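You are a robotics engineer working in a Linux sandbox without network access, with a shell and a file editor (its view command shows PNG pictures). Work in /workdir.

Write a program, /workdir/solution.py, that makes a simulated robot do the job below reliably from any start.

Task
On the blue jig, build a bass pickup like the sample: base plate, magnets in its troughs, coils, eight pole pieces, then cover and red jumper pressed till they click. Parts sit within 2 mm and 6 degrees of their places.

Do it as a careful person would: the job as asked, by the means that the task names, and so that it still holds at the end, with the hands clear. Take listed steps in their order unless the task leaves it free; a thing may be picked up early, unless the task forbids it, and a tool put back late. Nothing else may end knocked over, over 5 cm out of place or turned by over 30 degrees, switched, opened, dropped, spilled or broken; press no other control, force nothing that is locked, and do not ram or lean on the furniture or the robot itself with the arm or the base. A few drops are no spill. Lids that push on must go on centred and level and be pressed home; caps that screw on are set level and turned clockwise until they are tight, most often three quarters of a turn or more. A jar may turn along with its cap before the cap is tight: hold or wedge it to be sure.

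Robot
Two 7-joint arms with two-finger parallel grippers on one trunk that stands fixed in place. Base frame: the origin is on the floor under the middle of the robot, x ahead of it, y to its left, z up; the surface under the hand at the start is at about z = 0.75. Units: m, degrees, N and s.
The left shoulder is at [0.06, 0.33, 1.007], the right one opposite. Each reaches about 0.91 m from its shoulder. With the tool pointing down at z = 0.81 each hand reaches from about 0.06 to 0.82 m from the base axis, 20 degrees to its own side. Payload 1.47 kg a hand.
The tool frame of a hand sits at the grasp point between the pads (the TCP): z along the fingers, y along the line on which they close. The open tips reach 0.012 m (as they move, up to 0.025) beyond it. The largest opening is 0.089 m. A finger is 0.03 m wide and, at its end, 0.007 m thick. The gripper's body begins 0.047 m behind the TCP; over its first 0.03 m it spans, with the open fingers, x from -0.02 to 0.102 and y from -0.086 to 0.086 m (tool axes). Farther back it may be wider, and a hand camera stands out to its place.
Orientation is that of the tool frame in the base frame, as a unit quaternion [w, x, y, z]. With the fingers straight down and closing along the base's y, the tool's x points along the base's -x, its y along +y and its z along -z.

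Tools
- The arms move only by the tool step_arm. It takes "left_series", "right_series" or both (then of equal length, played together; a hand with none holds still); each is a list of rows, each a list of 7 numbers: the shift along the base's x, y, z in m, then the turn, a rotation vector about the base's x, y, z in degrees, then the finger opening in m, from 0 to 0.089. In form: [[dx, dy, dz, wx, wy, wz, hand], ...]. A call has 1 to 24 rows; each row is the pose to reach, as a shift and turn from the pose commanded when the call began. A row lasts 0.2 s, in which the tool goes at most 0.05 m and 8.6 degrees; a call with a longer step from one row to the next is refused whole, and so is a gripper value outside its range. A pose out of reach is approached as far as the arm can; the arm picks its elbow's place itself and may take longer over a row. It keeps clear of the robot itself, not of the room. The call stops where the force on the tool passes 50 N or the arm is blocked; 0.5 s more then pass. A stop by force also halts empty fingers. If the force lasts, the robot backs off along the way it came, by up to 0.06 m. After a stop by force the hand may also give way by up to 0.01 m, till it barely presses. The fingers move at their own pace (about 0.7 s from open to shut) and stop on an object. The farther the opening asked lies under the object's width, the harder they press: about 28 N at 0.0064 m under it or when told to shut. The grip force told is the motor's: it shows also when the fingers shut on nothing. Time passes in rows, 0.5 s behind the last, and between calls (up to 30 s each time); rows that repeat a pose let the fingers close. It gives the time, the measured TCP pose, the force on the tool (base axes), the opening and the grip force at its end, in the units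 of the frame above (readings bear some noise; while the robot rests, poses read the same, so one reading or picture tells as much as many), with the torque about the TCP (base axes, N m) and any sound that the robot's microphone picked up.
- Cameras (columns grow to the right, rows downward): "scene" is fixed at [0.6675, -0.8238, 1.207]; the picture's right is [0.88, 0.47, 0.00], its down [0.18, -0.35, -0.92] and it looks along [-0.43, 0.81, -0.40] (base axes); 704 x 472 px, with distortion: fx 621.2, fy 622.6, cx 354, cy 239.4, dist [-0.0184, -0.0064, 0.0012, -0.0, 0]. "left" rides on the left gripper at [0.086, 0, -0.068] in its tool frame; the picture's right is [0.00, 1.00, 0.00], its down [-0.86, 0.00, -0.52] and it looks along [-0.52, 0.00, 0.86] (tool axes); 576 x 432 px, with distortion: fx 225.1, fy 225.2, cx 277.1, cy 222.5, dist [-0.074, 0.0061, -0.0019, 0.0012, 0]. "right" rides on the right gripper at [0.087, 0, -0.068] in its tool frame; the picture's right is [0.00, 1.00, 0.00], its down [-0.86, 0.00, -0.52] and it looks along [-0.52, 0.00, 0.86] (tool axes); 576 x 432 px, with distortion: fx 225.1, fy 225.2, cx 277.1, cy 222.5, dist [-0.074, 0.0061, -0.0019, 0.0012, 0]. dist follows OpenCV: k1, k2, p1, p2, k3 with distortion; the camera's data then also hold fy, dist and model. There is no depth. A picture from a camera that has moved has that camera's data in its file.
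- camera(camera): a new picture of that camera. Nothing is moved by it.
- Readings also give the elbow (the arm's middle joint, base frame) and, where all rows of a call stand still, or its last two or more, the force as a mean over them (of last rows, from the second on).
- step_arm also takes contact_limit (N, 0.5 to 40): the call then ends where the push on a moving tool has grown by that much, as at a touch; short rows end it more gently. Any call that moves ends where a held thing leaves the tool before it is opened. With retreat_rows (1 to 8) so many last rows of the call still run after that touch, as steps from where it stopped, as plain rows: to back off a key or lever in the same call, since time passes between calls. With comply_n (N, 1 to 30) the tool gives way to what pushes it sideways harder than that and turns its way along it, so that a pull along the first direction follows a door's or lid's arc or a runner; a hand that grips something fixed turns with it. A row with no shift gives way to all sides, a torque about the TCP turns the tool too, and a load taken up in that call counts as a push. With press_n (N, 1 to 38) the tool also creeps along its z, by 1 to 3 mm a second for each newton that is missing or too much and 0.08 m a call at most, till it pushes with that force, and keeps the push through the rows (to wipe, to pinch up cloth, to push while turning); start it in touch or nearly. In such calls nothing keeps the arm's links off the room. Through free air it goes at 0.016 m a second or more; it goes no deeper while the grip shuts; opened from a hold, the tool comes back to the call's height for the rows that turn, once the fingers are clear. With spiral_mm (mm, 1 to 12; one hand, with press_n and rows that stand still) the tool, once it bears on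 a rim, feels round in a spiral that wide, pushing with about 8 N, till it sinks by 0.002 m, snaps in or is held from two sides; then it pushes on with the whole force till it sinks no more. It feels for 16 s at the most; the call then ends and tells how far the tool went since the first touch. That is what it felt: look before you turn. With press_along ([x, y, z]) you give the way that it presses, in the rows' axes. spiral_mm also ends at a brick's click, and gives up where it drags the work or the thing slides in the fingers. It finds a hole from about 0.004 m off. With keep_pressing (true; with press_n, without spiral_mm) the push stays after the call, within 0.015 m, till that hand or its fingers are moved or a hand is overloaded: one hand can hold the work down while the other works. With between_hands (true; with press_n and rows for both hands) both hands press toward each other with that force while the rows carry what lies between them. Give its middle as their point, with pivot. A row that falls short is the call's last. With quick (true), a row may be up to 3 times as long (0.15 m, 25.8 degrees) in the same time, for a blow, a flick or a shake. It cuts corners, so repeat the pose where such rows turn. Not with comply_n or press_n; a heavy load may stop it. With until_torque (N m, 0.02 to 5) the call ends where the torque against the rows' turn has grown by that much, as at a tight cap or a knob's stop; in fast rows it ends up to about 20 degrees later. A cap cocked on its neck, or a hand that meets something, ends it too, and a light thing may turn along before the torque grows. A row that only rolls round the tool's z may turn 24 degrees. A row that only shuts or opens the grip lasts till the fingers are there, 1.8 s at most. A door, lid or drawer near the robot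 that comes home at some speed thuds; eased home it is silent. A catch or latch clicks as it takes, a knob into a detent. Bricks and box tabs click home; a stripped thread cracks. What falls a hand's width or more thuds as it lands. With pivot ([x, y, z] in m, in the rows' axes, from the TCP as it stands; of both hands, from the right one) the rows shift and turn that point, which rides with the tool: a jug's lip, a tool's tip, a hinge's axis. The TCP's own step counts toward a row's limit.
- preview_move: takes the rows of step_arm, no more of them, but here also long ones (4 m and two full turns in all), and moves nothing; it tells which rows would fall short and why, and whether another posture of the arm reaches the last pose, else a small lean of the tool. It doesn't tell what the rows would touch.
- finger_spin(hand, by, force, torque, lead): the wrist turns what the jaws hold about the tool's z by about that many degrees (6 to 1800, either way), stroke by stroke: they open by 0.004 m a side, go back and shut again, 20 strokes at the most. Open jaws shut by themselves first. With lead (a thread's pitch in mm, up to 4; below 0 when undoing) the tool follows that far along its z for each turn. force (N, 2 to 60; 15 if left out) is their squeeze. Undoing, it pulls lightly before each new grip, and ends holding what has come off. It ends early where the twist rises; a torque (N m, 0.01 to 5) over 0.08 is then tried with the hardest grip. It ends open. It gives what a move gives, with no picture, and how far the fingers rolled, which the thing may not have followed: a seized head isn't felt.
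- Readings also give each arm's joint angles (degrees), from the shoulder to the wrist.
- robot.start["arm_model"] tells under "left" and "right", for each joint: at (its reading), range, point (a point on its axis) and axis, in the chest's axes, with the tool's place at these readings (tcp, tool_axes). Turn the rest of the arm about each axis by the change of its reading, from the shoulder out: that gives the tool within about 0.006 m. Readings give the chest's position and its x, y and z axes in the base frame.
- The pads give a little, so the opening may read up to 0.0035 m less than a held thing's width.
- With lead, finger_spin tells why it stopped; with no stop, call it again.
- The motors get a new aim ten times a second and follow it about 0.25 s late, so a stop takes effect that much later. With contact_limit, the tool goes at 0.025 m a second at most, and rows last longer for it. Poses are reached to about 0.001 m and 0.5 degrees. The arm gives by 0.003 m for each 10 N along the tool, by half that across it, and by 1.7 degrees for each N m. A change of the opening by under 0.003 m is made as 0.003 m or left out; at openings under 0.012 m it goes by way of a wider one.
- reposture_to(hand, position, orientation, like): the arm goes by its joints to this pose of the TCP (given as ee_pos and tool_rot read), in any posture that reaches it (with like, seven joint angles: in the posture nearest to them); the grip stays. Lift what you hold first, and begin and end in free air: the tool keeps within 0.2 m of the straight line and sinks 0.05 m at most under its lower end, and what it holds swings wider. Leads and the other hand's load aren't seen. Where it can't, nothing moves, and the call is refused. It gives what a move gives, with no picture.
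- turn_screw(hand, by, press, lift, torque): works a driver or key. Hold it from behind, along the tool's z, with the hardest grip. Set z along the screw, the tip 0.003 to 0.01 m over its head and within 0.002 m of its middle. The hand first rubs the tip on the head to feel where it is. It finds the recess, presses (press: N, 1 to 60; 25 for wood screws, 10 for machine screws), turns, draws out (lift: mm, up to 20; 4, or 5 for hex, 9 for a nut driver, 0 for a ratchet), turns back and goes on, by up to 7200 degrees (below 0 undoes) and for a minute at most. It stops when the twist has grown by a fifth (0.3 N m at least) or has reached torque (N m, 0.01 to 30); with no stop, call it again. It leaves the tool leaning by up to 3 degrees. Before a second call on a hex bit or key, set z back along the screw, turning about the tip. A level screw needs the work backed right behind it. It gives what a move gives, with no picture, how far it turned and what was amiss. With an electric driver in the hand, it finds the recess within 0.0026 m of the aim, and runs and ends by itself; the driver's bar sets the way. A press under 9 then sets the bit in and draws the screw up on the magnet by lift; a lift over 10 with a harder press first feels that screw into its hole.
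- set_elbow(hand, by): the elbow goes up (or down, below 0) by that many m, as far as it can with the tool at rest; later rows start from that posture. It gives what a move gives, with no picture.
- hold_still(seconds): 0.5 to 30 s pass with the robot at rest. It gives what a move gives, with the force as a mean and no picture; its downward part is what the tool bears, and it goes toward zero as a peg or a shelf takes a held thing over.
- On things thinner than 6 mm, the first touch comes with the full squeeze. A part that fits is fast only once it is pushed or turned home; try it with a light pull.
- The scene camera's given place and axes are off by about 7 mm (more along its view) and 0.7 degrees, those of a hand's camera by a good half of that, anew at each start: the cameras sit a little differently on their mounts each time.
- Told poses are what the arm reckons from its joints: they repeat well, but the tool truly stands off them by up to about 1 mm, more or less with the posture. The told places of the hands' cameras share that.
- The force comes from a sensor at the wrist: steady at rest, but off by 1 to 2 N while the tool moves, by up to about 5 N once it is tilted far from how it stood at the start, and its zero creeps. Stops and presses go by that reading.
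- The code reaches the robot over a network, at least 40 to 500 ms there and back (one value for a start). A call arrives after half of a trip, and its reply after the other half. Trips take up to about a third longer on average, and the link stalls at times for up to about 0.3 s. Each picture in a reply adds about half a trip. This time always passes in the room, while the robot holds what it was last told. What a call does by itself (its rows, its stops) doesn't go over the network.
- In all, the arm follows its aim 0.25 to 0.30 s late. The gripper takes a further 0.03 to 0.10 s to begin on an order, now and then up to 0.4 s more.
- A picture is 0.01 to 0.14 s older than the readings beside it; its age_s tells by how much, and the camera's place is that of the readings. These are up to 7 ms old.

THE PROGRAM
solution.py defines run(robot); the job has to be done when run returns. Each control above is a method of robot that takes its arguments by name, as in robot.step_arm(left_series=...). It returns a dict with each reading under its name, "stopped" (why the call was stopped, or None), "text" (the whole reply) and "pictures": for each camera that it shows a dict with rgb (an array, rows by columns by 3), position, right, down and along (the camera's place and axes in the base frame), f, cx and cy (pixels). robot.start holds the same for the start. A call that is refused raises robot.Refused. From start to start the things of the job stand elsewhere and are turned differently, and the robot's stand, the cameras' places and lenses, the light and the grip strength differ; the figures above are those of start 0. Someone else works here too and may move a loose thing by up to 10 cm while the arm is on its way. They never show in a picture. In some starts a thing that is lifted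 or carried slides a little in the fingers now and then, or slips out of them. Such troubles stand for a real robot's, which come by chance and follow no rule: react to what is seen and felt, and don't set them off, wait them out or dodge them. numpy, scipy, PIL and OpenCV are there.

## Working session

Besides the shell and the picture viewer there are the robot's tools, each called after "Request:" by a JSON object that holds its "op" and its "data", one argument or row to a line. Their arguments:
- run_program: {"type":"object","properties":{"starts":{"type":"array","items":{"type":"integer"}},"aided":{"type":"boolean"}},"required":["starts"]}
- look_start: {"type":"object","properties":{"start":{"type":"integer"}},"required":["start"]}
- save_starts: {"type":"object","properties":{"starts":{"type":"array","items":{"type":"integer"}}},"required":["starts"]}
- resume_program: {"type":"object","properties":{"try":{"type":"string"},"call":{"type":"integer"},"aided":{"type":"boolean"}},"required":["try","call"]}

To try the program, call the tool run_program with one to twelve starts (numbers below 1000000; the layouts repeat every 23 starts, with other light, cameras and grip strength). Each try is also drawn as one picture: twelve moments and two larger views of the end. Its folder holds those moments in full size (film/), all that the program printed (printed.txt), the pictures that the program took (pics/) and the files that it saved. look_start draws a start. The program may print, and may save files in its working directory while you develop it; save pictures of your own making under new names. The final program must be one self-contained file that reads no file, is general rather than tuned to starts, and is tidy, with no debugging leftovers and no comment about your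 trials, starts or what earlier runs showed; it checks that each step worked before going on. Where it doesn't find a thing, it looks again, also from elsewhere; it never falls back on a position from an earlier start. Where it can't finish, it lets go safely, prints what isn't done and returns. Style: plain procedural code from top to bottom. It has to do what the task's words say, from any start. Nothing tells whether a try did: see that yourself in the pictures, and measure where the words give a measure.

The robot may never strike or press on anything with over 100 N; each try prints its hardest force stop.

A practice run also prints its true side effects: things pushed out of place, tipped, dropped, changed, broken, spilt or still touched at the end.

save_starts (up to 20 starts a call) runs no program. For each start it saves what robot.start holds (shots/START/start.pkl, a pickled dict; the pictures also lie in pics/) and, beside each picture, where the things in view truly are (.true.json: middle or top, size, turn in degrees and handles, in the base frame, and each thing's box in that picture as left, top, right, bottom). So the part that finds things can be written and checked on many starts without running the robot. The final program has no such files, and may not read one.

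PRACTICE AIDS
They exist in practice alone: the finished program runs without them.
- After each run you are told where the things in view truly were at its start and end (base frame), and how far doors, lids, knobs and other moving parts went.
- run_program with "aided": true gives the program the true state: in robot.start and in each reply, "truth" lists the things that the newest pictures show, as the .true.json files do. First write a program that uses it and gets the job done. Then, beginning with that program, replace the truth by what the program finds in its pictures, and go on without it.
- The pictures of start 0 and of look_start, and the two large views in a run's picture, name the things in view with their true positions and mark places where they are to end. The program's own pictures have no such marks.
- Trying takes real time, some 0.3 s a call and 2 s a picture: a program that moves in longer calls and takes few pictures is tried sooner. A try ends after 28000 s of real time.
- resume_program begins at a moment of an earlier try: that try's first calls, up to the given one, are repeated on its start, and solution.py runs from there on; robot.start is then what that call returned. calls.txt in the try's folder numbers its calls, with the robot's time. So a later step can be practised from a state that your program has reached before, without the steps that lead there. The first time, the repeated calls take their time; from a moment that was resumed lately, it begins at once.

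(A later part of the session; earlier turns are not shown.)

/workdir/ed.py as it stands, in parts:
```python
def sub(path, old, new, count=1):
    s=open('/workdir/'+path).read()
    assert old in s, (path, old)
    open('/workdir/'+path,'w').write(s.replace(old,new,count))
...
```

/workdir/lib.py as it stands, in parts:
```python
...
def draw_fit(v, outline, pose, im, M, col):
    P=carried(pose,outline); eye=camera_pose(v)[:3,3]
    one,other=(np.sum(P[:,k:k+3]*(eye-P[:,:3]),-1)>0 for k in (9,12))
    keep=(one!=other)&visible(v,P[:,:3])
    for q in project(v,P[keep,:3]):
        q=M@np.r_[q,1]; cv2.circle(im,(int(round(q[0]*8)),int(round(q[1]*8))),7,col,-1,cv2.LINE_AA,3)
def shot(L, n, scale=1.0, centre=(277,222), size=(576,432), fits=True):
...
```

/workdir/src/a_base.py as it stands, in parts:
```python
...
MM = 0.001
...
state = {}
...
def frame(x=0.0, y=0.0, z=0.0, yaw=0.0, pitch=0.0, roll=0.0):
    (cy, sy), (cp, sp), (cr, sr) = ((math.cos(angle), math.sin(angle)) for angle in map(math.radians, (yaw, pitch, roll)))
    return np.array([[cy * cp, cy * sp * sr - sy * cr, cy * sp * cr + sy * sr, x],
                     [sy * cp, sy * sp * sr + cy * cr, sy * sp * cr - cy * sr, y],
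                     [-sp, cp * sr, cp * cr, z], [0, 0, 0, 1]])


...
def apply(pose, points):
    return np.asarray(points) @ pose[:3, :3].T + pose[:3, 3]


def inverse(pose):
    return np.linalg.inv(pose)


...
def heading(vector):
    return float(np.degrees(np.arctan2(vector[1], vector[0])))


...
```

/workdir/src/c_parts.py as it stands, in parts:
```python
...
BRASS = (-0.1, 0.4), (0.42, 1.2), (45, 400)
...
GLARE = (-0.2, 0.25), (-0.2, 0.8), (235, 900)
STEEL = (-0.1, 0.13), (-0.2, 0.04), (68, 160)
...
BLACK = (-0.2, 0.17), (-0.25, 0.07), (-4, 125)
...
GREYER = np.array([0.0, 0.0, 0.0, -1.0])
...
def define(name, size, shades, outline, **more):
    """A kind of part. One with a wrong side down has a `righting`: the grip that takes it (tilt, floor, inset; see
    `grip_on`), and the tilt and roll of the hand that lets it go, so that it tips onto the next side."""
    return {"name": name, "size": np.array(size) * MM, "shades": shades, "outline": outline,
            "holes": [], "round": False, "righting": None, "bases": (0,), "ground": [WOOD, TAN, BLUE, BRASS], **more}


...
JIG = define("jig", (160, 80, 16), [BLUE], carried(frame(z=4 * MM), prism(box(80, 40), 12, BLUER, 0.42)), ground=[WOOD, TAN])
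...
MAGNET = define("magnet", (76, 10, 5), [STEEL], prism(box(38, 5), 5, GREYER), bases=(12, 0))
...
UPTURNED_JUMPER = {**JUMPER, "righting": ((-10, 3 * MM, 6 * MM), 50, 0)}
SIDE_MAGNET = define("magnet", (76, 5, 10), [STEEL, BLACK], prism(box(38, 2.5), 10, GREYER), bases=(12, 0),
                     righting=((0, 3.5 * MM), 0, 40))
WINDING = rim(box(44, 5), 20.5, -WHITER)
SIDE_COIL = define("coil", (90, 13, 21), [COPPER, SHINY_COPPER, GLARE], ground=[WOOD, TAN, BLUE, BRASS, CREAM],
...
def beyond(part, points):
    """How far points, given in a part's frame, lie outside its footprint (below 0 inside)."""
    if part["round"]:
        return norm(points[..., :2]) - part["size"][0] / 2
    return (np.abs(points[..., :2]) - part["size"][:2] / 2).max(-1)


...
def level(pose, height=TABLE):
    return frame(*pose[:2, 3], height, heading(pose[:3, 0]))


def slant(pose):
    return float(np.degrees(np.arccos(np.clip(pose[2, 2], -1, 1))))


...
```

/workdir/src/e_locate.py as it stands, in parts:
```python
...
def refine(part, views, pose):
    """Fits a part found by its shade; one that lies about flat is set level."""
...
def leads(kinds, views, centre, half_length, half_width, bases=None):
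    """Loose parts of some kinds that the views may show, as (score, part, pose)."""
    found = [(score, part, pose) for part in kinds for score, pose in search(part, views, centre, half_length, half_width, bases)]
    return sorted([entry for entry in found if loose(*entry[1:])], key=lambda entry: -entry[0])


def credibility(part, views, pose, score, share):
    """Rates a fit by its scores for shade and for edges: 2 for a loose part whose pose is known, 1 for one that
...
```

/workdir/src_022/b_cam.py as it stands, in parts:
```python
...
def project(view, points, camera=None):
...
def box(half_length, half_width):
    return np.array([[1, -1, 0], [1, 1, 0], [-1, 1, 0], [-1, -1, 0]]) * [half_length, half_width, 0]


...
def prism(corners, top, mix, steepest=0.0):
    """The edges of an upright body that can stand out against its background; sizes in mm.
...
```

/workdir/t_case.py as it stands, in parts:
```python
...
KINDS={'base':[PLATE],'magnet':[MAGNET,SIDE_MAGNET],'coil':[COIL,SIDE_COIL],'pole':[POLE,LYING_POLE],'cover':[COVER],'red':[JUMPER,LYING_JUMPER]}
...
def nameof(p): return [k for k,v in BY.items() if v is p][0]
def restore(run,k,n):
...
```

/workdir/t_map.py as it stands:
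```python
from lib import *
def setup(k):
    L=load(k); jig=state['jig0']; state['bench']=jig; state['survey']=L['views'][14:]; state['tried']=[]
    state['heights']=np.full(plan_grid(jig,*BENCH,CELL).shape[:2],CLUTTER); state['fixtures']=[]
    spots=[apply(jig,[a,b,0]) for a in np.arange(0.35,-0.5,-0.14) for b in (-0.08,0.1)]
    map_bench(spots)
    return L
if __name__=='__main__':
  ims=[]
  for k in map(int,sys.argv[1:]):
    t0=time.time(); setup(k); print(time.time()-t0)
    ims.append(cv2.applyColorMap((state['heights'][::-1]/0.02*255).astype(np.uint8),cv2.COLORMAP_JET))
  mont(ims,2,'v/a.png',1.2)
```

```bash
cd /workdir && cat dev.py build.sh ed.py lib.py t_all.py tr.sh sv2.py
```

```text
import pickle, time, traceback, sys, os
RESUME = None
LOG = {"views": [], "truth": [], "fits": [], "snaps": []}
TRACE = []; CALLS = [0]; DONE = []; SEEN = set()
_run = run
class _Counting:
    def __init__(self, robot): self._robot = robot; self.start = robot.start; self.Refused = robot.Refused
    def __getattr__(self, name):
        inner = getattr(self._robot, name)
        def call(*a, **k):
            CALLS[0] += 1
            return inner(*a, **k)
        return call
def _p(pose, ref=None):
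    if pose is None: return "None"
    if ref is not None: pose = inverse(ref) @ pose
    return "[%.1f %.1f %.1f|%.1f %.1f %.1f]" % (*(pose[:3, 3] * 1000), *turn_between(np.eye(4), pose))
def _say(*a): TRACE.append(" ".join(map(str, ("%4.0f v%d" % (state["reading"]["time"], len(LOG["views"]) - 1), *a))))
def take_view(hand):
    reply = state["robot"].camera(camera=hand)
    view = make_view(hand, reply["pictures"][hand], measured(hand), finger_gap(hand))
    view["n"] = len(LOG["views"]); view["time"] = state["reading"]["time"]; view["tag"] = traceback.extract_stack()[-2].name
    LOG["views"].append(view); LOG["truth"].append(reply.get("truth"))
    return view
def _wrap(name, after):
    inner = globals()[name]
    def outer(*a, **k):
        r = inner(*a, **k)
        after(r, *a, **k)
        return r
    globals()[name] = outer
def _fit(r, outline, views, pose, *a, **k):
    who = traceback.extract_stack()[-3].name
    LOG["fits"].append((who, [v.get("n") for v in views], outline.astype(np.float32), pose, r[0], r[1]))
    if who not in ("refine", "find_jig", "<genexpr>"): _say("  fit", who, len(outline), _p(r[0], pose), "%.2f" % r[1])
def _play(r, hand, poses, **k):
    R = state["reading"]; J = R[hand + "_joint angles"]
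    extra = [l for l in R["text"].splitlines() if any(w in l.lower() for w in ("heard", "spiral", "felt", "short", "press")) and not l.startswith("stopped")]
    why = str(r)
    if "as much as was asked" in why: why = "touch"
    if (r and why != "touch") or extra or k.get("press_n", 0) > 24: _say("  PLAY", hand, k or "", why[:90], "at", np.round(measured(hand)[:3, 3] * 1000, 1), "F", np.round(R[hand + "_force"], 1), " / ".join(extra)[:260])
    key = (str(r)[-30:], tuple(k), bool(extra))
    if key not in SEEN: SEEN.add(key); LOG.setdefault("texts", []).append((list(R), R["text"]))
    LOG.setdefault("joints", []).append((R["time"], hand, J, R[hand + "_ee_pos"]))
def _choose(r, job, part, pose):
    if r is None: return _say("PLAN none")
    if "push" in r: return _say("PLAN", r["hand"], "topple" if r["push"][2] > 0 else "shove", "tilt %.0f" % np.degrees(np.arcsin((pose @ r["take"])[2, 0])), np.round(r["push"] * 1000), "clash", clash(pose @ r["take"], 0, 0, pose[2, 3]))
    _say("PLAN", r["hand"], "direct" if r["put"] is None else "raise" if r.get("raises") else "fetch", "tilt %.0f" % np.degrees(np.arcsin(r["grip"][2, 0])),
         "skew %.0f" % (wrap(2 * (heading(r["take"][:3, 1]) - heading(r["grip"][:3, 1]))) / 2), "pin" * bool(r["width"] < 0.005), "clash", clash(pose @ r["take"], r["width"], r["gap"], pose[2, 3]),
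         "" if r["put"] is None else np.round(apply(inverse(state["bench"]), r["put"][:3, 3]) * 1000))
def _plain(): return {k: v for k, v in state.items() if k not in ("robot", "reading", "heard", "survey", "job")}
PARTS_BY_NAME = {k: v for k, v in globals().items() if isinstance(v, dict) and "shades" in v}
def _snap():
    s = _plain(); s["fixtures"] = [([k for k, v in PARTS_BY_NAME.items() if v is p][0], a, b) for p, a, b in s["fixtures"]]
    LOG["snaps"].append({"call": CALLS[0], "state": pickle.dumps(s), "survey": [v["n"] for v in state["survey"]], "done": list(DONE), "reading": {k: v for k, v in state["reading"].items() if k != "pictures"}})
    _say("SNAP", len(LOG["snaps"]) - 1, "call", CALLS[0])
_wrap("fit", _fit); _wrap("play", _play); _wrap("choose", _choose)
_wrap("refine", lambda r, part, views, pose: _say("  refine", part["name"], _p(r[0]), "%.2f" % r[1]))
_wrap("inspect", lambda r, kinds, point, *a: _say("inspect", kinds[0]["name"], np.round(point * 1000), "None" if r is None else ("lying " if "upright" in r[0] else "side " if r[0]["topples"] else "") + _p(r[1])))
_wrap("survey", lambda r, **k: _say("SURVEY", k))
_wrap("pick", lambda r, plan, part, pose: _say("pick", r is not None, _p(r, plan["grip"]), "gap %.1f" % (finger_gap(plan["hand"]) * 1000), "F", np.round(state["reading"][plan["hand"] + "_force"], 1)))
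_wrap("lower", lambda r, hand, height, **k: _say("  lower left %.2f" % (r * 1000), "touch" if state["reading"]["stopped"] else "", "z %.2f" % (measured(hand)[2, 3] * 1000), "F", np.round(state["reading"][hand + "_force"], 1)))
_wrap("settle", lambda r, hand, goal: _say("  settle", _p(measured(hand), goal)) if norm(measured(hand)[:2, 3] - goal[:2, 3]) > 0.0003 else None)
_wrap("wiggle", lambda r, hand, goal, reach: _say("  wiggle", reach, "z %.2f" % (measured(hand)[2, 3] * 1000), _p(measured(hand), goal)))
_wrap("line_up", lambda r, job, hand, grip: _say("  goal z %.2f" % (r[2, 3] * 1000), _p(r, state["jig"][hand] @ job["place"] @ grip)))
_wrap("untwist", lambda r, hand: _say("UNTWIST", hand, [int(j) for j in [q for q in LOG["joints"] if q[1] == hand][-1][2]], [int(j) for j in state["reading"][hand + "_joint angles"]]))
_wrap("seat", lambda r, *a: _say("seat", r))
_wrap("feel_top", lambda r, hand, part, *a: _say("  FEEL", part["name"], traceback.extract_stack()[-3].name, "%.2f" % (r * 1000)))
_wrap("placed", lambda r, job, hand, grip: _say("PLACED", job["part"]["name"], _p(r, job["place"])))
DROPS = 0.6
_carry, _true_play = carry, play
_RNG = [None]; _DROPPED = [0]
def carry(hand, end, below):
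    if _RNG[0] is None: _RNG[0] = np.random.default_rng(int(abs(state["bench"][0, 3]) * 1e6) + int(DROPS * 1000))
    name = state["job"]["part"]["name"]
    if _DROPPED[0] or _RNG[0].random() >= DROPS * (0.35 if name == "pole piece" else 1): return _carry(hand, end, below)
    _DROPPED[0] += 1
    def dropping(hand, poses, **k):
        globals()["play"] = _true_play
        n = int(_RNG[0].integers(2, len(poses)))
        if _true_play(hand, poses[:max(n - 3, 1)]): return "stopped"
        start, rest = state["aim"][hand], poses[max(n - 3, 1):n + 2]
        rows = [[*(p[:3, 3] - start[:3, 3]).tolist(), *turn_between(start, p).tolist(), 0.0 if i < 2 else min(max(finger_gap(hand) + 0.006, 0.013), OPEN)] for i, p in enumerate(rest + rest[-1:] * 3)]
        state["reading"] = state["robot"].step_arm(**{hand + "_series": rows}); state["aim"][hand] = measured(hand)
        _say("  OWN DROP row", n, "of", len(poses), "at", np.round(measured(hand)[:3, 3] * 1000, 1))
        set_fingers(hand, 0.0)
        return "dropped"
    globals()["play"] = dropping
    return _carry(hand, end, below)
_install, _prepare = install, prepare
SKIP = []
def install(job):
    if SKIP: return SKIP.pop(0)
    state["job"] = job; _DROPPED[0] = 0
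    r = _install(job)
    del state["job"]
    if r is not None: DONE.append(r); _snap()
    return r
def prepare():
    if RESUME is None:
        r = _prepare()
        if r: _snap()
        return r
    return True
def _resume(robot):
    old = pickle.load(open("/workdir/runs/%s/log.pkl" % RESUME[0], "rb")); snap = old["snaps"][RESUME[1]]
    state.update(pickle.loads(snap["state"])); state.update(robot=robot, reading=snap["reading"], heard="", left=["base plate", "magnets", "coils", "pole pieces", "cover", "red jumper"])
    state["fixtures"] = [(PARTS_BY_NAME[p], a, b) for p, a, b in state["fixtures"]]
    state["survey"] = []
    for n in snap["survey"]:
        v = old["views"][n]; v["rgb"] = cv2.imdecode(v["rgb"], 1); v["n"] = len(LOG["views"])
        LOG["views"].append(v); LOG["truth"].append(old["truth"][n]); state["survey"].append(v)
    SKIP.extend(snap["done"]); DONE.extend(snap["done"]); CALLS[0] = snap["call"]
def run(robot):
    t0 = time.time(); c0 = time.process_time()
    if RESUME: globals()["begin"] = _resume
    try:
        _run(_Counting(robot))
    except Exception:
        print(traceback.format_exc())
    try:
        LOG["end"] = robot.camera(camera="scene").get("truth")
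    except Exception: pass
    LOG["state"] = _plain()
    for v in LOG["views"]: v["rgb"] = cv2.imencode(".png", v["rgb"])[1]
    pickle.dump(LOG, open("log.pkl", "wb"))
    with open("trace.txt", "w") as f: f.write("\n".join(TRACE) + "\n")
    print("real", round(time.time() - t0), "cpu", round(time.process_time() - c0), "views", len(LOG["views"]))
#!/bin/sh
# build.sh [dev [RUN SNAP]]
cd /workdir; cat src/*.py > solution.py; [ "$1" = dev ] && cat dev.py >> solution.py
if [ -n "$2" ]; then sed -i "s/^RESUME = None/RESUME = ('$2', $3)/" solution.py; grep "SNAP $3 " runs/$2/trace.txt; fi
python3 -m py_compile solution.py
def sub(path, old, new, count=1):
    s=open('/workdir/'+path).read()
    assert old in s, (path, old)
    open('/workdir/'+path,'w').write(s.replace(old,new,count))
def redef(path, name, text):
    """replace a top-level function"""
    import re
    s=open('/workdir/'+path).read()
    m=re.search(r'^def %s\(.*?(?=^\S|\Z)'%name, s, re.S|re.M) 
    m=re.search(r'^def %s\(.*?\n(?=\n\n|\Z)'%name, s, re.S|re.M)
    assert m, name
    open('/workdir/'+path,'w').write(s[:m.start()]+text.strip('\n')+'\n'+s[m.end():] if text.strip() else s[:m.start()]+s[m.end()+2:])
"""dev helpers: exec the src parts into this module's globals"""
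import glob, pickle, json, os, sys, time
PARTS = sorted(glob.glob('/workdir/src/*.py'))
for _p in PARTS:
    exec(compile(open(_p).read(), _p, 'exec'), globals())
from mont import mont
def survey_dir(k):
    for r in ('009','010','011'):
        d=f'/workdir/runs/{r}_start{k}'
        if os.path.exists(d+'/log.pkl'): return d
def load(d):
    if isinstance(d,int): d=survey_dir(d)
    L=pickle.load(open(d+'/log.pkl','rb'))
    for v in L['views']:
        if v['rgb'].ndim<3: v['rgb']=cv2.imdecode(v['rgb'],1)
    state.clear(); state.update(L['state'])
    return L
def truths(L, last=True):
    """merge: list of dicts"""
    out=[]
    for T in (L['truth'][::-1] if last else L['truth']):
        for t in T or []:
            pass
    return out
def save(name,img):
    cv2.imwrite('/workdir/v/'+name+'.png', np.clip(img,0,255).astype(np.uint8)[...,::-1] if img.ndim==3 else np.clip(img,0,255).astype(np.uint8))
def all_truth(L):
    """things over all pictures of a log, latest position wins for unique names"""
    out=[]
    for T in L['truth']:
        for t in T or []:
            same=[o for o in out if o['name']==t['name'] and np.linalg.norm(np.subtract(o['centre'],t['centre']))<0.004]
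            if not same: out.append(t)
    return out
def jig_grid(jig, a0,a1,b0,b1,cell,z):
    a,b=np.meshgrid(np.arange(a0,a1,cell),np.arange(b1,b0,-cell))
    return apply(jig,np.stack([a,b,np.full_like(a,z)],-1))
def mosaic(views, grid):
    best=np.full(grid.shape[:2],1e9); img=np.zeros(grid.shape,np.float32)
    for v in views:
        im,seen=from_above(v,grid)
        eye=camera_pose(v)[:3,3]
        d=norm(grid-eye); cost=d*d/(eye[2]-grid[...,2])
        ok=seen&(cost<best)
        img[ok]=im[ok]; best[ok]=cost[ok]
    return img,best
def crop(v, point, half=24, scale=4, draw=None):
    px=project(v,np.array([point]))[0]
    M=np.array([[scale,0,scale*(half-px[0])],[0,scale,scale*(half-px[1])]],float)
    im=cv2.warpAffine(np.clip(colours(v),0,255).astype(np.uint8)[...,::-1],M,(2*half*scale,2*half*scale),flags=cv2.INTER_CUBIC)
    for pts,col in draw or []:
        for q in pts:
            q=M@np.r_[q,1]; cv2.circle(im,(int(round(q[0])),int(round(q[1]))),1,col,-1)
    return im
def near_views(views,point,n):
    p=np.array([point]); c=[(norm(camera_pose(v)[:3,3]-p[0]),i) for i,v in enumerate(views) if visible(v,p)[0]]
    return [views[i] for d,i in sorted(c)[:n]]
def draw_fit(v, outline, pose, im, M, col):
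    P=carried(pose,outline); eye=camera_pose(v)[:3,3]
    one,other=(np.sum(P[:,k:k+3]*(eye-P[:,:3]),-1)>0 for k in (9,12))
    keep=(one!=other)&visible(v,P[:,:3])
    for q in project(v,P[keep,:3]):
        q=M@np.r_[q,1]; cv2.circle(im,(int(round(q[0]*8)),int(round(q[1]*8))),7,col,-1,cv2.LINE_AA,3)
def shot(L, n, scale=1.0, centre=(277,222), size=(576,432), fits=True):
    v=L['views'][n]
    if len(centre)==3: centre=project(v,np.array([centre]))[0]
    M=np.array([[scale,0,size[0]/2-scale*centre[0]],[0,scale,size[1]/2-scale*centre[1]]],float)
    im=cv2.warpAffine(v['rgb'][...,::-1].copy(),M,size,flags=cv2.INTER_CUBIC)
    if fits:
        for k,(who,ns,outline,p0,p1,sh) in enumerate([f for f in L.get('fits',[]) if n in f[1] and f[0]!='<genexpr>']):
            draw_fit(v,outline,p1,im,M,[(0,255,0),(255,0,255),(0,255,255)][k%3])
    cv2.putText(im,'%d %s'%(n,v.get('tag','')),(4,14),0,0.5,(255,255,255),1)
    return im
"""t_all.py RUNGLOB part [shard]: best_sighting on every close pair of views, for one kind, against the truth"""
from t_case import *
NAME={'base':'base plate','magnet':'magnet bar','coil':'wound coil','pole':'pole piece','cover':'pickup cover','red':'red jumper'}
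name=sys.argv[2]; kinds=KINDS[name]; tot=0; hit=0
for d in sorted(glob.glob('runs/%s*'%sys.argv[1])):
    L=load(d); snap=0; out=[]
    for l in open(d+'/trace.txt'):
        w=l.split()
        if w[2]=='SNAP': snap=int(w[3])
        if w[2]!='inspect' or w[3]!=name: continue
        last=int(w[1][1:])
        while L['views'][last]['tag']!='look_at': last-=1
        views=L['views'][last-1:last+1]
        S=pickle.loads(L['snaps'][snap]['state']); state.update(S); old=state['bench']; state['bench']=level((S['jig']['left']+S['jig']['right'])/2)
        state['fixtures']=[(BY[p],a if p=='STAND' else state['bench']@inverse(old)@a,b) for p,a,b in S['fixtures']]; state['missed']=[]
        point=np.array(re.search(r'\[(.*?)\]',l).group(1).split(),float)/1000
        groups=[views]+[[v] for v in views]*is_small(kinds[0])
        g,r=next(((i,r) for i,gr in enumerate(groups) if (r:=best_sighting(kinds,gr,point,point))),(0,None))
        T=[t for n in (last-1,last) for t in L['truth'][n] if t['name']==NAME[name] and loose(kinds[0],frame(*t['centre'],t['yaw']))]
        tot+=1
        if r is None:
            near=[t for t in T if norm(np.subtract(t['centre'],point)[:2])<0.04+kinds[0]['size'][0]/2]
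            if near: out.append('v%d MISS t%d'%(last,near[0]['tilt']))
            continue
        c=apply(r[1],[0,0,r[0]['size'][2]/2]); t=min(T,key=lambda t:norm(np.subtract(t['centre'],c)),default=None)
        e=99 if t is None else norm(np.subtract(t['centre'],c)[:2])*1000
        wrong=t is not None and (r[0]['righting'] is not None)!=(45<t['tilt']<135)
        if e>4.5 or not r[2] or g or wrong: out.append('v%d %s %s g%d e%.0f t%s'%(last,nameof(r[0]),'sure' if r[2] else 'vague',g,e,t and t['tilt']))
        else: hit+=1
    if out: print(d[5:].replace('_start','/'),'; '.join(out),flush=True)
print(name,hit,'of',tot,'plain hits')
#!/bin/sh
# tr.sh RUN [from to] : the main lines of a trace
awk -v a="${2:-0}" -v b="${3:-99999}" '$1>=a && $1<=b' /workdir/runs/$1/trace.txt | grep -E "${4:-PLAN|PLAY|PLACED|seat|pick |SURVEY|inspect|posture}" | grep -v "fit pick" | cut -c1-${5:-150}
"""sv2.py RUN start:view:name[:scale] ... : crops round the true thing nearest to the view's axis"""
from lib import *
ims=[]
for a in sys.argv[2:]:
    k,n,name,*sc=a.split(':'); L=load('runs/%s_start%s'%(sys.argv[1],k)); n=int(n); v=L['views'][n]
    T=[t for t in L['truth'][n] if name in t['name']]
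    T=sorted(T,key=lambda t: -abs(t['tilt'])/90*0.3+norm(np.subtract(t['centre'],apply(v['tool'],[0,0,0.085]))))
    t=T[0] if T else {'centre':apply(v['tool'],[0,0,0.085])}
    print(k,n,{q:t[q] for q in t if q in('centre','yaw','tilt','foot_top_z')})
    im=shot(L,n,float(sc[0]) if sc else 1.6,np.array(t['centre']),(400,330),fits=False); cv2.putText(im,k,(4,32),0,0.5,(255,255,0),1); ims.append(im)
while len(ims)%4: ims.append(ims[0]*0)
cv2.imwrite('v/a.png',np.vstack([np.hstack(ims[i:i+4]) for i in range(0,len(ims),4)]))
```

```bash
cd /workdir && cat t_case.py t_plan.py && time python3 t_all.py 022 magnet | cut -c1-400
```

```text
"""t_case.py RUN start:view:kind ... : leads and fits of one inspect"""
from lib import *
import lib, re
KINDS={'base':[PLATE],'magnet':[MAGNET,SIDE_MAGNET],'coil':[COIL,SIDE_COIL],'pole':[POLE,LYING_POLE],'cover':[COVER],'red':[JUMPER,LYING_JUMPER]}
BY={k:v for k,v in vars(lib).items() if isinstance(v,dict) and 'shades' in v}
def nameof(p): return [k for k,v in BY.items() if v is p][0]
def restore(run,k,n):
    d='runs/%s_start%s'%(run,k); L=load(d); snap=0; point=None
    for l in open(d+'/trace.txt'):
        w=l.split()
        if int(w[1][1:])>n: break
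        if w[2]=='SNAP' and int(w[1][1:])<n: snap=int(w[3])
        if w[2]=='inspect': point=np.array(re.search(r'\[(.*?)\]',l).group(1).split(),float)/1000
    S=pickle.loads(L['snaps'][snap]['state']); state.update(S); state['fixtures']=[(BY[p],a,b) for p,a,b in S['fixtures']]; state['missed']=[]; state['failed']=[]; state['tried']=[]
    return L,point
if __name__=='__main__':
  for a in sys.argv[2:]:
    k,n,name=a.split(':'); n=int(n); L,point=restore(sys.argv[1],k,n); views=L['views'][n-1:n+1]; kinds=KINDS[name]
    reach=0.05+kinds[0]['size'][0]
    bases=(0,6,12,17,22,28,36) if beyond(JIG,apply(inverse(state['bench']),point))<0.05 else (0,6,12)
    print(a,np.round(point*1000))
    for score,part,pose in leads(kinds,views,frame(*point),reach,reach,bases)[:3]:
        p,sh=refine(part,views,pose)
        print('   %.2f'%score,nameof(part),np.round(pose[:3,3]*1000),'->',np.round(p[:3,3]*1000),'yaw %.0f slant %.0f share %.2f'%(heading(p[:3,0]),slant(p),sh),credible(part,views,p,score,sh))
from t_map import *
import lib
def jobs():
    return {k:{'offset':0.0,**v} for k,v in _jobs().items()}
def _jobs():
    return {'base plate':dict(part=PLATE,place=frame(z=0.015),floor=0.0),'magnet bar':dict(part=MAGNET,place=frame(0,0.011,0.0165),floor=0.002),
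    'wound coil':dict(part=COIL,place=frame(0,0.0115,0.0215),floor=0.0095),'pole piece':dict(part=POLE,place=frame(-0.0285,0.0115,0.0215),floor=0.010),
    'pickup cover':dict(part=COVER,place=frame(z=0.0185),floor=0.006),'red jumper':dict(part=JUMPER,place=frame(0.057,0.013,0.0175),floor=0.007,offset=0.008)}
def desc(plan,pose):
    if plan is None: return 'NONE!!'
    if 'push' in plan: return plan['hand'][0].upper()+('topple' if plan['push'][2]>0 else 'shove%d'%(norm(plan['push'])*1000))
    g=plan['grip']; t=np.degrees(np.arcsin(g[2,0])); sk=wrap(2*(heading(plan['take'][:3,1])-heading(g[:3,1])))/2
    c=clash(pose@plan['take'],plan['width'],plan['gap'],pose[2,3])
    return plan['hand'][0].upper()+('' if plan['put'] is None else 'r' if plan.get('raises') else 'f')+('%d'%round(t) if abs(t)>1 else '')+('s%d'%round(sk) if abs(sk)>1 and plan['width']>0.013 else '')+('P' if plan['width']<0.005 else '')+('c%d'%c if c>3 else '')
if __name__=="__main__":
  pass
for k in ([] if __name__!="__main__" else map(int,sys.argv[1:]) if len(sys.argv)>1 else range(23)):
    L=setup(k); out=[]; t0=time.time(); state['busy']='left'
    T=all_truth(L); S=[t for t in T if t['name']=='mounted sample'][0]
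    state['fixtures']=[]; state['failed']=[]; state['missed']=[]
    for name,job in jobs().items():
        if os.environ.get('ONLY') and name not in os.environ['ONLY']: continue
        if name=='magnet bar': state['fixtures']=[(PLATE,state['bench'],0.04)]
        job['grips']=final_grips(job); o=[]
        if not job['grips']: out.append('NOGRIP'); continue
        for t in [t for t in T if t['name']==name]:
            part=job['part']
            if t['tilt']>45: part=LYING_POLE if part is POLE else LYING_JUMPER
            pose=frame(*t['centre'][:2],t['foot_top_z'][0],t['yaw'])
            if part is PLATE and t['tilt']>2:
                pose,sh=refine(PLATE,near_views(L['views'][14:],t['centre'],2),frame(*t['centre'][:2],TABLE+0.006,t['yaw']))
            carve(near_views(L['views'],t['centre'],3),pose[:3,3],0.1,without=body(part,pose,0.003))
            s=''
            for it in range(4):
                plan=choose(job,part,pose); s+=('>' if it else '')+desc(plan,pose)
                if plan is None or plan.get('put') is None: break
                pose=plan['put']@inverse(plan['grip']); pose=level(pose, TABLE+JIG_TOP if pose[2,3]>TABLE+0.012 else TABLE)
                if plan.get('raises'): part=job['part']
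            o.append(s)
        out.append(' '.join(o))
    print(k,' | '.join(out),'%.0fs'%(time.time()-t0),flush=True)
022/23 v52 SIDE_MAGNET sure g0 e107 t0; v55 SIDE_MAGNET vague g0 e110 t180; v58 SIDE_MAGNET sure g0 e95 t180; v61 SIDE_MAGNET sure g0 e92 t180; v70 SIDE_MAGNET sure g0 e97 t14
022/29 v58 SIDE_MAGNET sure g0 e75 t0; v61 SIDE_MAGNET sure g0 e41 t0; v64 SIDE_MAGNET sure g0 e115 t0; v67 SIDE_MAGNET sure g0 e77 t0
022/34 v49 SIDE_MAGNET sure g0 e39 t0; v65 SIDE_MAGNET sure g0 e114 t0; v74 SIDE_MAGNET sure g0 e114 t0; v77 SIDE_MAGNET sure g0 e76 t0
022/37 v47 SIDE_MAGNET vague g0 e5 t70; v60 SIDE_MAGNET vague g0 e2 t71
022/45 v53 SIDE_MAGNET vague g0 e75 t0
magnet 39 of 55 plain hits
real	0m49.951s
user	0m49.482s
sys	0m0.620s
```

View /workdir/start0/pics/000_scene.png

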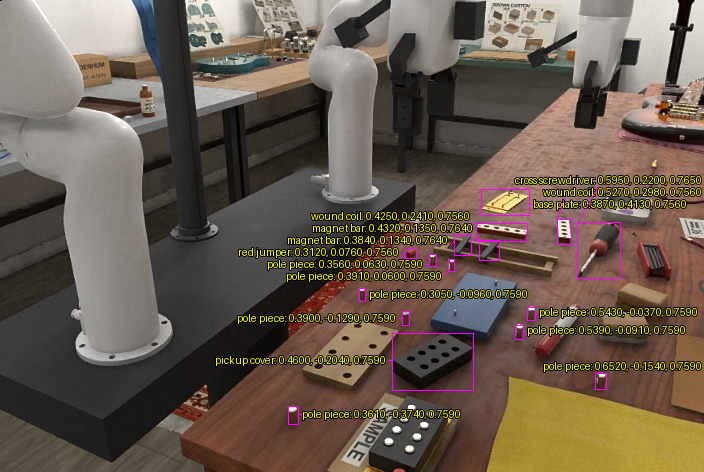

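```bash
cd /workdir && cat > t_show.py <<'EOF'
"""t_show.py RUN start:view:kind ... : best sighting drawn on the pair of views"""
from t_case import *
ims=[]
for a in sys.argv[2:]:
    k,n,name=a.split(':'); n=int(n); L,point=restore(sys.argv[1],k,n); views=L['views'][n-1:n+1]; kinds=KINDS[name]
    old=state['bench']; state['bench']=level((state['jig']['left']+state['jig']['right'])/2)
    reach=0.05+kinds[0]['size'][0]
    bases=(0,6,12,17,22,28,36) if beyond(JIG,apply(inverse(state['bench']),point))<0.05 else (0,6,12)
    found=[]
    for score,part,pose in leads(kinds,views,frame(*point),reach,reach,bases)[:4]:
        p,sh=refine(part,views,pose)
        print(a,'   %.2f'%score,nameof(part),np.round(pose[:3,3]*1000),'->',np.round(p[:3,3]*1000),'yaw %.0f slant %.0f share %.2f'%(heading(p[:3,0]),slant(p),sh),credibility(part,views,p,score,sh))
        found.append((part,p))
    for j in (n-1,n):
        v=L['views'][j]; centre=project(v,np.array([point]))[0]; scale=1.3; size=(400,330)
        im=shot(L,j,scale,point,size,fits=False)
        M=np.array([[scale,0,size[0]/2-scale*centre[0]],[0,scale,size[1]/2-scale*centre[1]]],float)
        for i,(part,p) in enumerate(found): draw_fit(v,part['outline'],p,im,M,[(0,255,0),(255,0,255),(0,255,255),(0,0,255)][i])
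        cv2.putText(im,k,(4,32),0,0.5,(255,255,0),1); ims.append(im)
while len(ims)%4: ims.append(ims[0]*0)
cv2.imwrite('v/a.png',np.vstack([np.hstack(ims[i:i+4]) for i in range(0,len(ims),4)]))
EOF
python3 t_show.py 022 23:52:magnet 29:58:magnet 34:49:magnet 34:65:magnet 37:47:magnet 37:60:magnet
```

```text
23:52:magnet    0.92 MAGNET [434. 135. 762.] -> [432. 136. 762.] yaw 88 slant 0 share 0.91 2
23:52:magnet    0.79 MAGNET [384. 135. 762.] -> [384. 135. 762.] yaw 93 slant 0 share 0.97 2
23:52:magnet    0.68 MAGNET [375. 137. 750.] -> [384. 135. 762.] yaw 93 slant 0 share 0.98 2
23:52:magnet    0.65 SIDE_MAGNET [466.  36. 756.] -> [467.  34. 754.] yaw -0 slant 0 share 0.48 2
29:58:magnet    0.87 MAGNET [684. 105. 750.] -> [682. 105. 750.] yaw 8 slant 0 share 1.00 2
29:58:magnet    0.79 SIDE_MAGNET [756.  -3. 786.] -> [759.  -1. 803.] yaw 90 slant 0 share 0.43 2
29:58:magnet    0.76 SIDE_MAGNET [677.  31. 756.] -> [687.  30. 767.] yaw 90 slant 0 share 0.54 2
29:58:magnet    0.70 SIDE_MAGNET [741.  -3. 750.] -> [736.  -6. 735.] yaw 91 slant 5 share 0.47 2
34:49:magnet    0.98 MAGNET [587. 119. 750.] -> [586. 119. 750.] yaw 90 slant 0 share 0.98 2
34:49:magnet    0.78 SIDE_MAGNET [627.  96. 756.] -> [619. 101. 734.] yaw 90 slant 0 share 0.47 2
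34:49:magnet    0.77 MAGNET [532. 199. 767.] -> [530. 201. 766.] yaw 90 slant 0 share 0.85 2
34:49:magnet    0.73 SIDE_MAGNET [627.  33. 756.] -> [619.  33. 733.] yaw 90 slant 0 share 0.44 2
34:65:magnet    0.91 SIDE_MAGNET [706.  91. 750.] -> [706.  91. 748.] yaw 93 slant 10 share 0.33 1
34:65:magnet    0.82 MAGNET [613.  72. 756.] -> [608.  75. 750.] yaw 98 slant 0 share 0.78 2
34:65:magnet    0.78 SIDE_MAGNET [706.  15. 756.] -> [704.  17. 740.] yaw 90 slant 0 share 0.48 2
34:65:magnet    0.71 SIDE_MAGNET [666. -25. 756.] -> [668. -25. 751.] yaw 4 slant 7 share 0.37 1
37:47:magnet    0.62 SIDE_MAGNET [653.  78. 772.] -> [652.  78. 772.] yaw 51 slant 0 share 0.46 1
37:47:magnet    0.56 SIDE_MAGNET [647.  80. 762.] -> [651.  79. 770.] yaw 50 slant 0 share 0.46 1
37:47:magnet    0.53 SIDE_MAGNET [643.  -1. 750.] -> [645.  -1. 749.] yaw 42 slant 10 share 0.31 0
37:47:magnet    0.52 SIDE_MAGNET [575. -15. 786.] -> [575. -15. 786.] yaw 44 slant 0 share 0.35 0
37:60:magnet    0.88 MAGNET [629. 154. 750.] -> [628. 153. 750.] yaw 46 slant 0 share 0.99 2
37:60:magnet    0.80 SIDE_MAGNET [650.  80. 767.] -> [649.  79. 767.] yaw 52 slant 4 share 0.39 1
37:60:magnet    0.67 MAGNET [638. 150. 767.] -> [628. 153. 751.] yaw 46 slant 0 share 0.99 2
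37:60:magnet    0.61 SIDE_MAGNET [631. 152. 750.] -> [631. 151. 754.] yaw 46 slant 0 share 0.53 2
```

View /workdir/v/a.png

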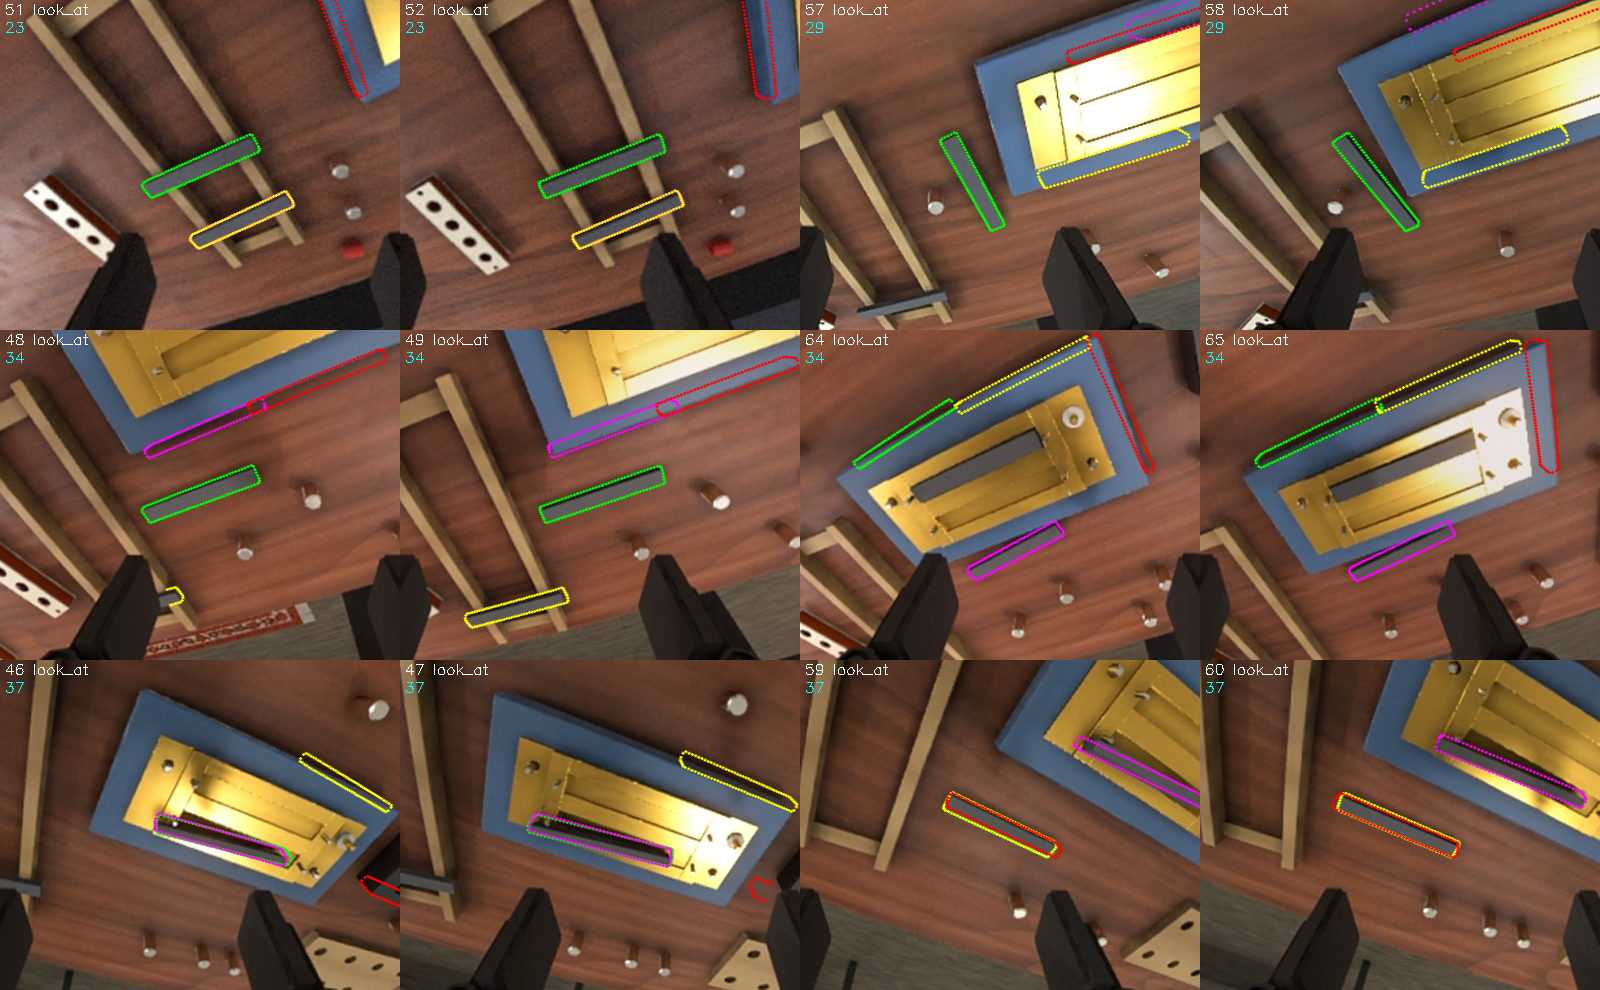

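```bash
cd /workdir && python3 - <<'EOF'
from ed import *
sub('src/c_parts.py','''SIDE_MAGNET = define("magnet", (76, 5, 10), [STEEL, BLACK], prism(box(38, 2.5), 10, GREYER), bases=(12, 0),
                     righting=((0, 3.5 * MM), 0, 40))
''','''SIDE_MAGNET = define("magnet", (76, 5, 10), [STEEL], prism(box(38, 2.5), 10, GREYER), bases=(12, 0), righting=((0, 3.5 * MM), 0, 40))
SHADED_MAGNET = {**SIDE_MAGNET, "shades": [STEEL, BLACK], "ground": [BRASS, GLARE]}
''')
sub('t_case.py',"[MAGNET,SIDE_MAGNET]","[MAGNET,SIDE_MAGNET,SHADED_MAGNET]")
EOF
(python3 t_all.py 022 magnet | cut -c1-400) & (python3 t_all.py 020 magnet | cut -c1-400); wait; python3 t_show.py 022 35:143:pole 44:143:pole 35:186:pole 35:197:pole
```

```text
020/12 v51 SHADED_MAGNET sure g0 e2 t0; v54 SHADED_MAGNET sure g0 e1 t0; v57 SHADED_MAGNET sure g0 e1 t0; v60 SHADED_MAGNET sure g0 e1 t0; v80 SHADED_MAGNET sure g0 e1 t0; v83 SHADED_MAGNET sure g0 e2 t0
magnet 40 of 47 plain hits
022/29 v58 SIDE_MAGNET vague g0 e108 t0
022/34 v74 SIDE_MAGNET sure g0 e114 t0
022/37 v47 SIDE_MAGNET vague g0 e5 t70; v60 SHADED_MAGNET vague g0 e2 t71
022/45 v53 SHADED_MAGNET sure g0 e74 t0
magnet 50 of 55 plain hits
35:143:pole    0.98 POLE [651.  62. 772.] -> [651.  63. 772.] yaw 0 slant 0 share 0.55 2
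35:143:pole    0.97 POLE [633.  69. 750.] -> [632.  69. 750.] yaw -0 slant 0 share 0.92 2
35:143:pole    0.92 POLE [642.  65. 762.] -> [642.  66. 762.] yaw -0 slant 0 share 0.70 2
35:143:pole    0.86 POLE [662.  58. 786.] -> [662.  57. 786.] yaw -0 slant 0 share 0.29 0
44:143:pole    0.94 LYING_POLE [ 645. -169.  750.] -> [ 646. -169.  750.] yaw 61 slant 0 share 0.86 2
44:143:pole    0.83 POLE [ 675. -160.  772.] -> [ 675. -160.  772.] yaw 0 slant 0 share 0.33 0
44:143:pole    0.79 POLE [ 664. -166.  762.] -> [ 663. -168.  762.] yaw 0 slant 0 share 0.53 2
44:143:pole    0.78 POLE [ 686. -160.  786.] -> [ 687. -160.  786.] yaw -0 slant 0 share 0.24 0
35:197:pole    0.60 LYING_POLE [632.  20. 762.] -> [633.  22. 762.] yaw 44 slant 0 share 0.59 0
35:197:pole    0.59 LYING_POLE [622.  25. 750.] -> [623.  27. 750.] yaw 44 slant 0 share 0.55 0
35:197:pole    0.56 LYING_POLE [641.  16. 772.] -> [642.  18. 772.] yaw 44 slant 0 share 0.59 0
35:197:pole    0.53 POLE [637.  13. 762.] -> [638.  14. 762.] yaw -0 slant 0 share 0.69 2
```

View /workdir/v/a.png

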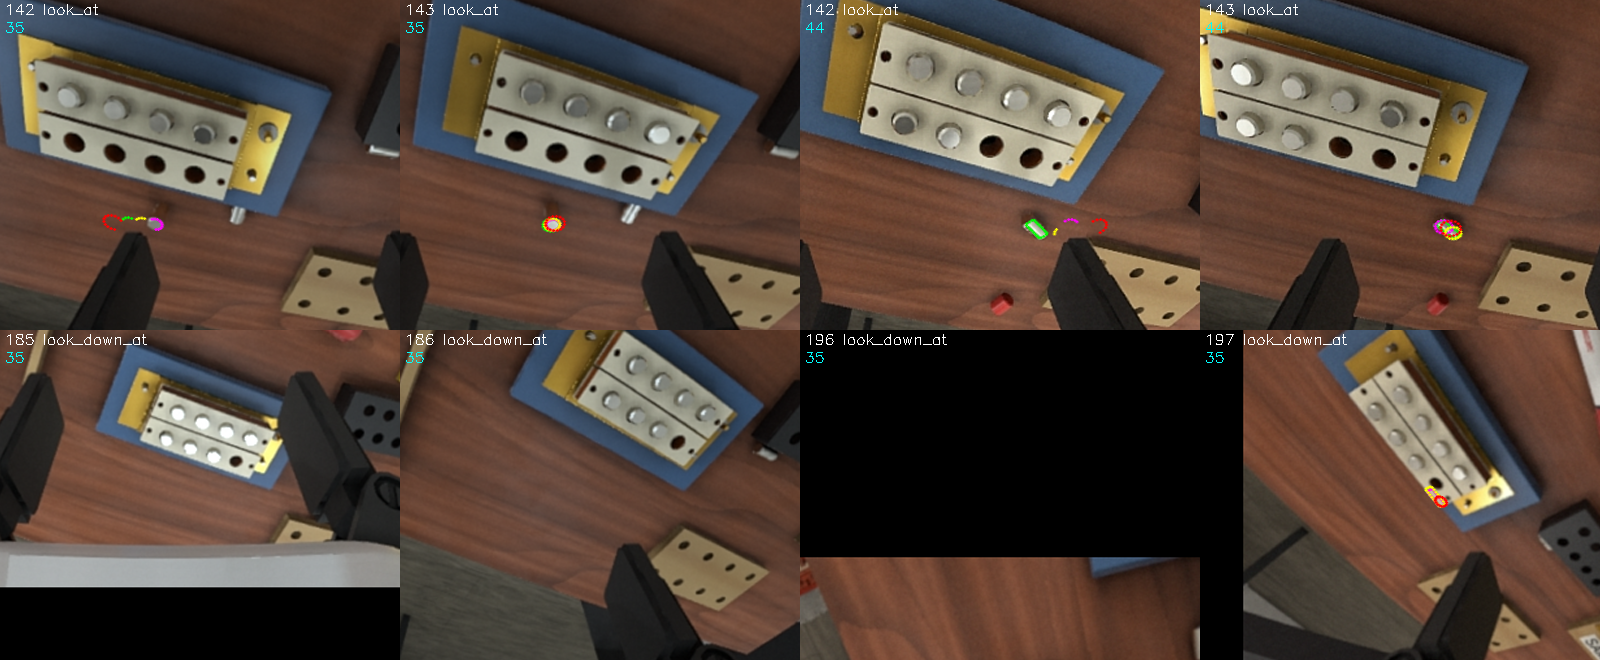

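```bash
cd /workdir && python3 t_show.py 020 12:51:magnet 12:80:magnet && cp v/a.png v/b.png && python3 t_show.py 022 29:58:magnet 34:74:magnet 45:53:magnet 37:47:magnet && python3 -c "
import cv2,numpy as np
cv2.imwrite('v/a.png',np.vstack([cv2.imread('v/b.png'),cv2.imread('v/a.png')]))"
```

```text
12:51:magnet    0.78 MAGNET [696.  23. 767.] -> [694.  22. 767.] yaw 45 slant 0 share 0.84 2
12:51:magnet    0.69 SHADED_MAGNET [683.  36. 767.] -> [679.  37. 766.] yaw 45 slant 0 share 0.77 2
12:51:magnet    0.67 SHADED_MAGNET [692.  23. 756.] -> [698.  22. 770.] yaw 47 slant 0 share 0.36 1
12:51:magnet    0.64 SHADED_MAGNET [677.  38. 756.] -> [678.  38. 762.] yaw 45 slant 0 share 0.73 2
12:80:magnet    0.75 MAGNET [694.  25. 762.] -> [694.  23. 767.] yaw 45 slant 0 share 0.84 2
12:80:magnet    0.70 SIDE_MAGNET [698.  23. 767.] -> [699.  21. 777.] yaw 45 slant 0 share 0.48 0
12:80:magnet    0.66 SHADED_MAGNET [685.  36. 772.] -> [679.  38. 766.] yaw 45 slant 0 share 0.74 2
12:80:magnet    0.66 SHADED_MAGNET [692.  23. 756.] -> [697.  23. 771.] yaw 47 slant 0 share 0.39 1
29:58:magnet    0.87 MAGNET [684. 105. 750.] -> [682. 105. 750.] yaw 8 slant 0 share 1.00 2
29:58:magnet    0.68 SIDE_MAGNET [686. 103. 750.] -> [684. 102. 753.] yaw 8 slant 0 share 0.49 2
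29:58:magnet    0.64 SIDE_MAGNET [673.  -3. 750.] -> [674.  -3. 751.] yaw 90 slant 0 share 0.42 1
29:58:magnet    0.56 MAGNET [635. 168. 786.] -> [633. 167. 786.] yaw 88 slant 0 share 0.47 1
34:74:magnet    0.95 MAGNET [605.  39. 750.] -> [604.  40. 750.] yaw 89 slant 0 share 1.00 2
34:74:magnet    0.67 SIDE_MAGNET [607.  39. 750.] -> [606.  40. 751.] yaw 86 slant 5 share 0.48 2
34:74:magnet    0.67 SIDE_MAGNET [666. 134. 756.] -> [669. 133. 756.] yaw -0 slant 0 share 0.47 2
34:74:magnet    0.65 SIDE_MAGNET [612.  35. 762.] -> [608.  37. 755.] yaw 89 slant 0 share 0.50 2
45:53:magnet    0.83 MAGNET [626.  50. 750.] -> [626.  49. 750.] yaw 42 slant 0 share 0.72 2
45:53:magnet    0.74 SHADED_MAGNET [664. -14. 772.] -> [663. -16. 774.] yaw 45 slant 0 share 0.52 2
45:53:magnet    0.70 MAGNET [634.  45. 762.] -> [628.  48. 753.] yaw 42 slant 0 share 0.67 2
45:53:magnet    0.67 SHADED_MAGNET [670. -16. 786.] -> [664. -15. 777.] yaw 45 slant 0 share 0.45 1
37:47:magnet    0.58 SIDE_MAGNET [653.  78. 772.] -> [652.  78. 772.] yaw 51 slant 0 share 0.46 1
37:47:magnet    0.57 SHADED_MAGNET [645.  78. 762.] -> [651.  79. 770.] yaw 50 slant 0 share 0.45 1
37:47:magnet    0.57 SHADED_MAGNET [653.  78. 772.] -> [652.  78. 772.] yaw 51 slant 0 share 0.46 1
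37:47:magnet    0.47 SIDE_MAGNET [662.  77. 786.] -> [657.  78. 778.] yaw 48 slant 4 share 0.54 0
```

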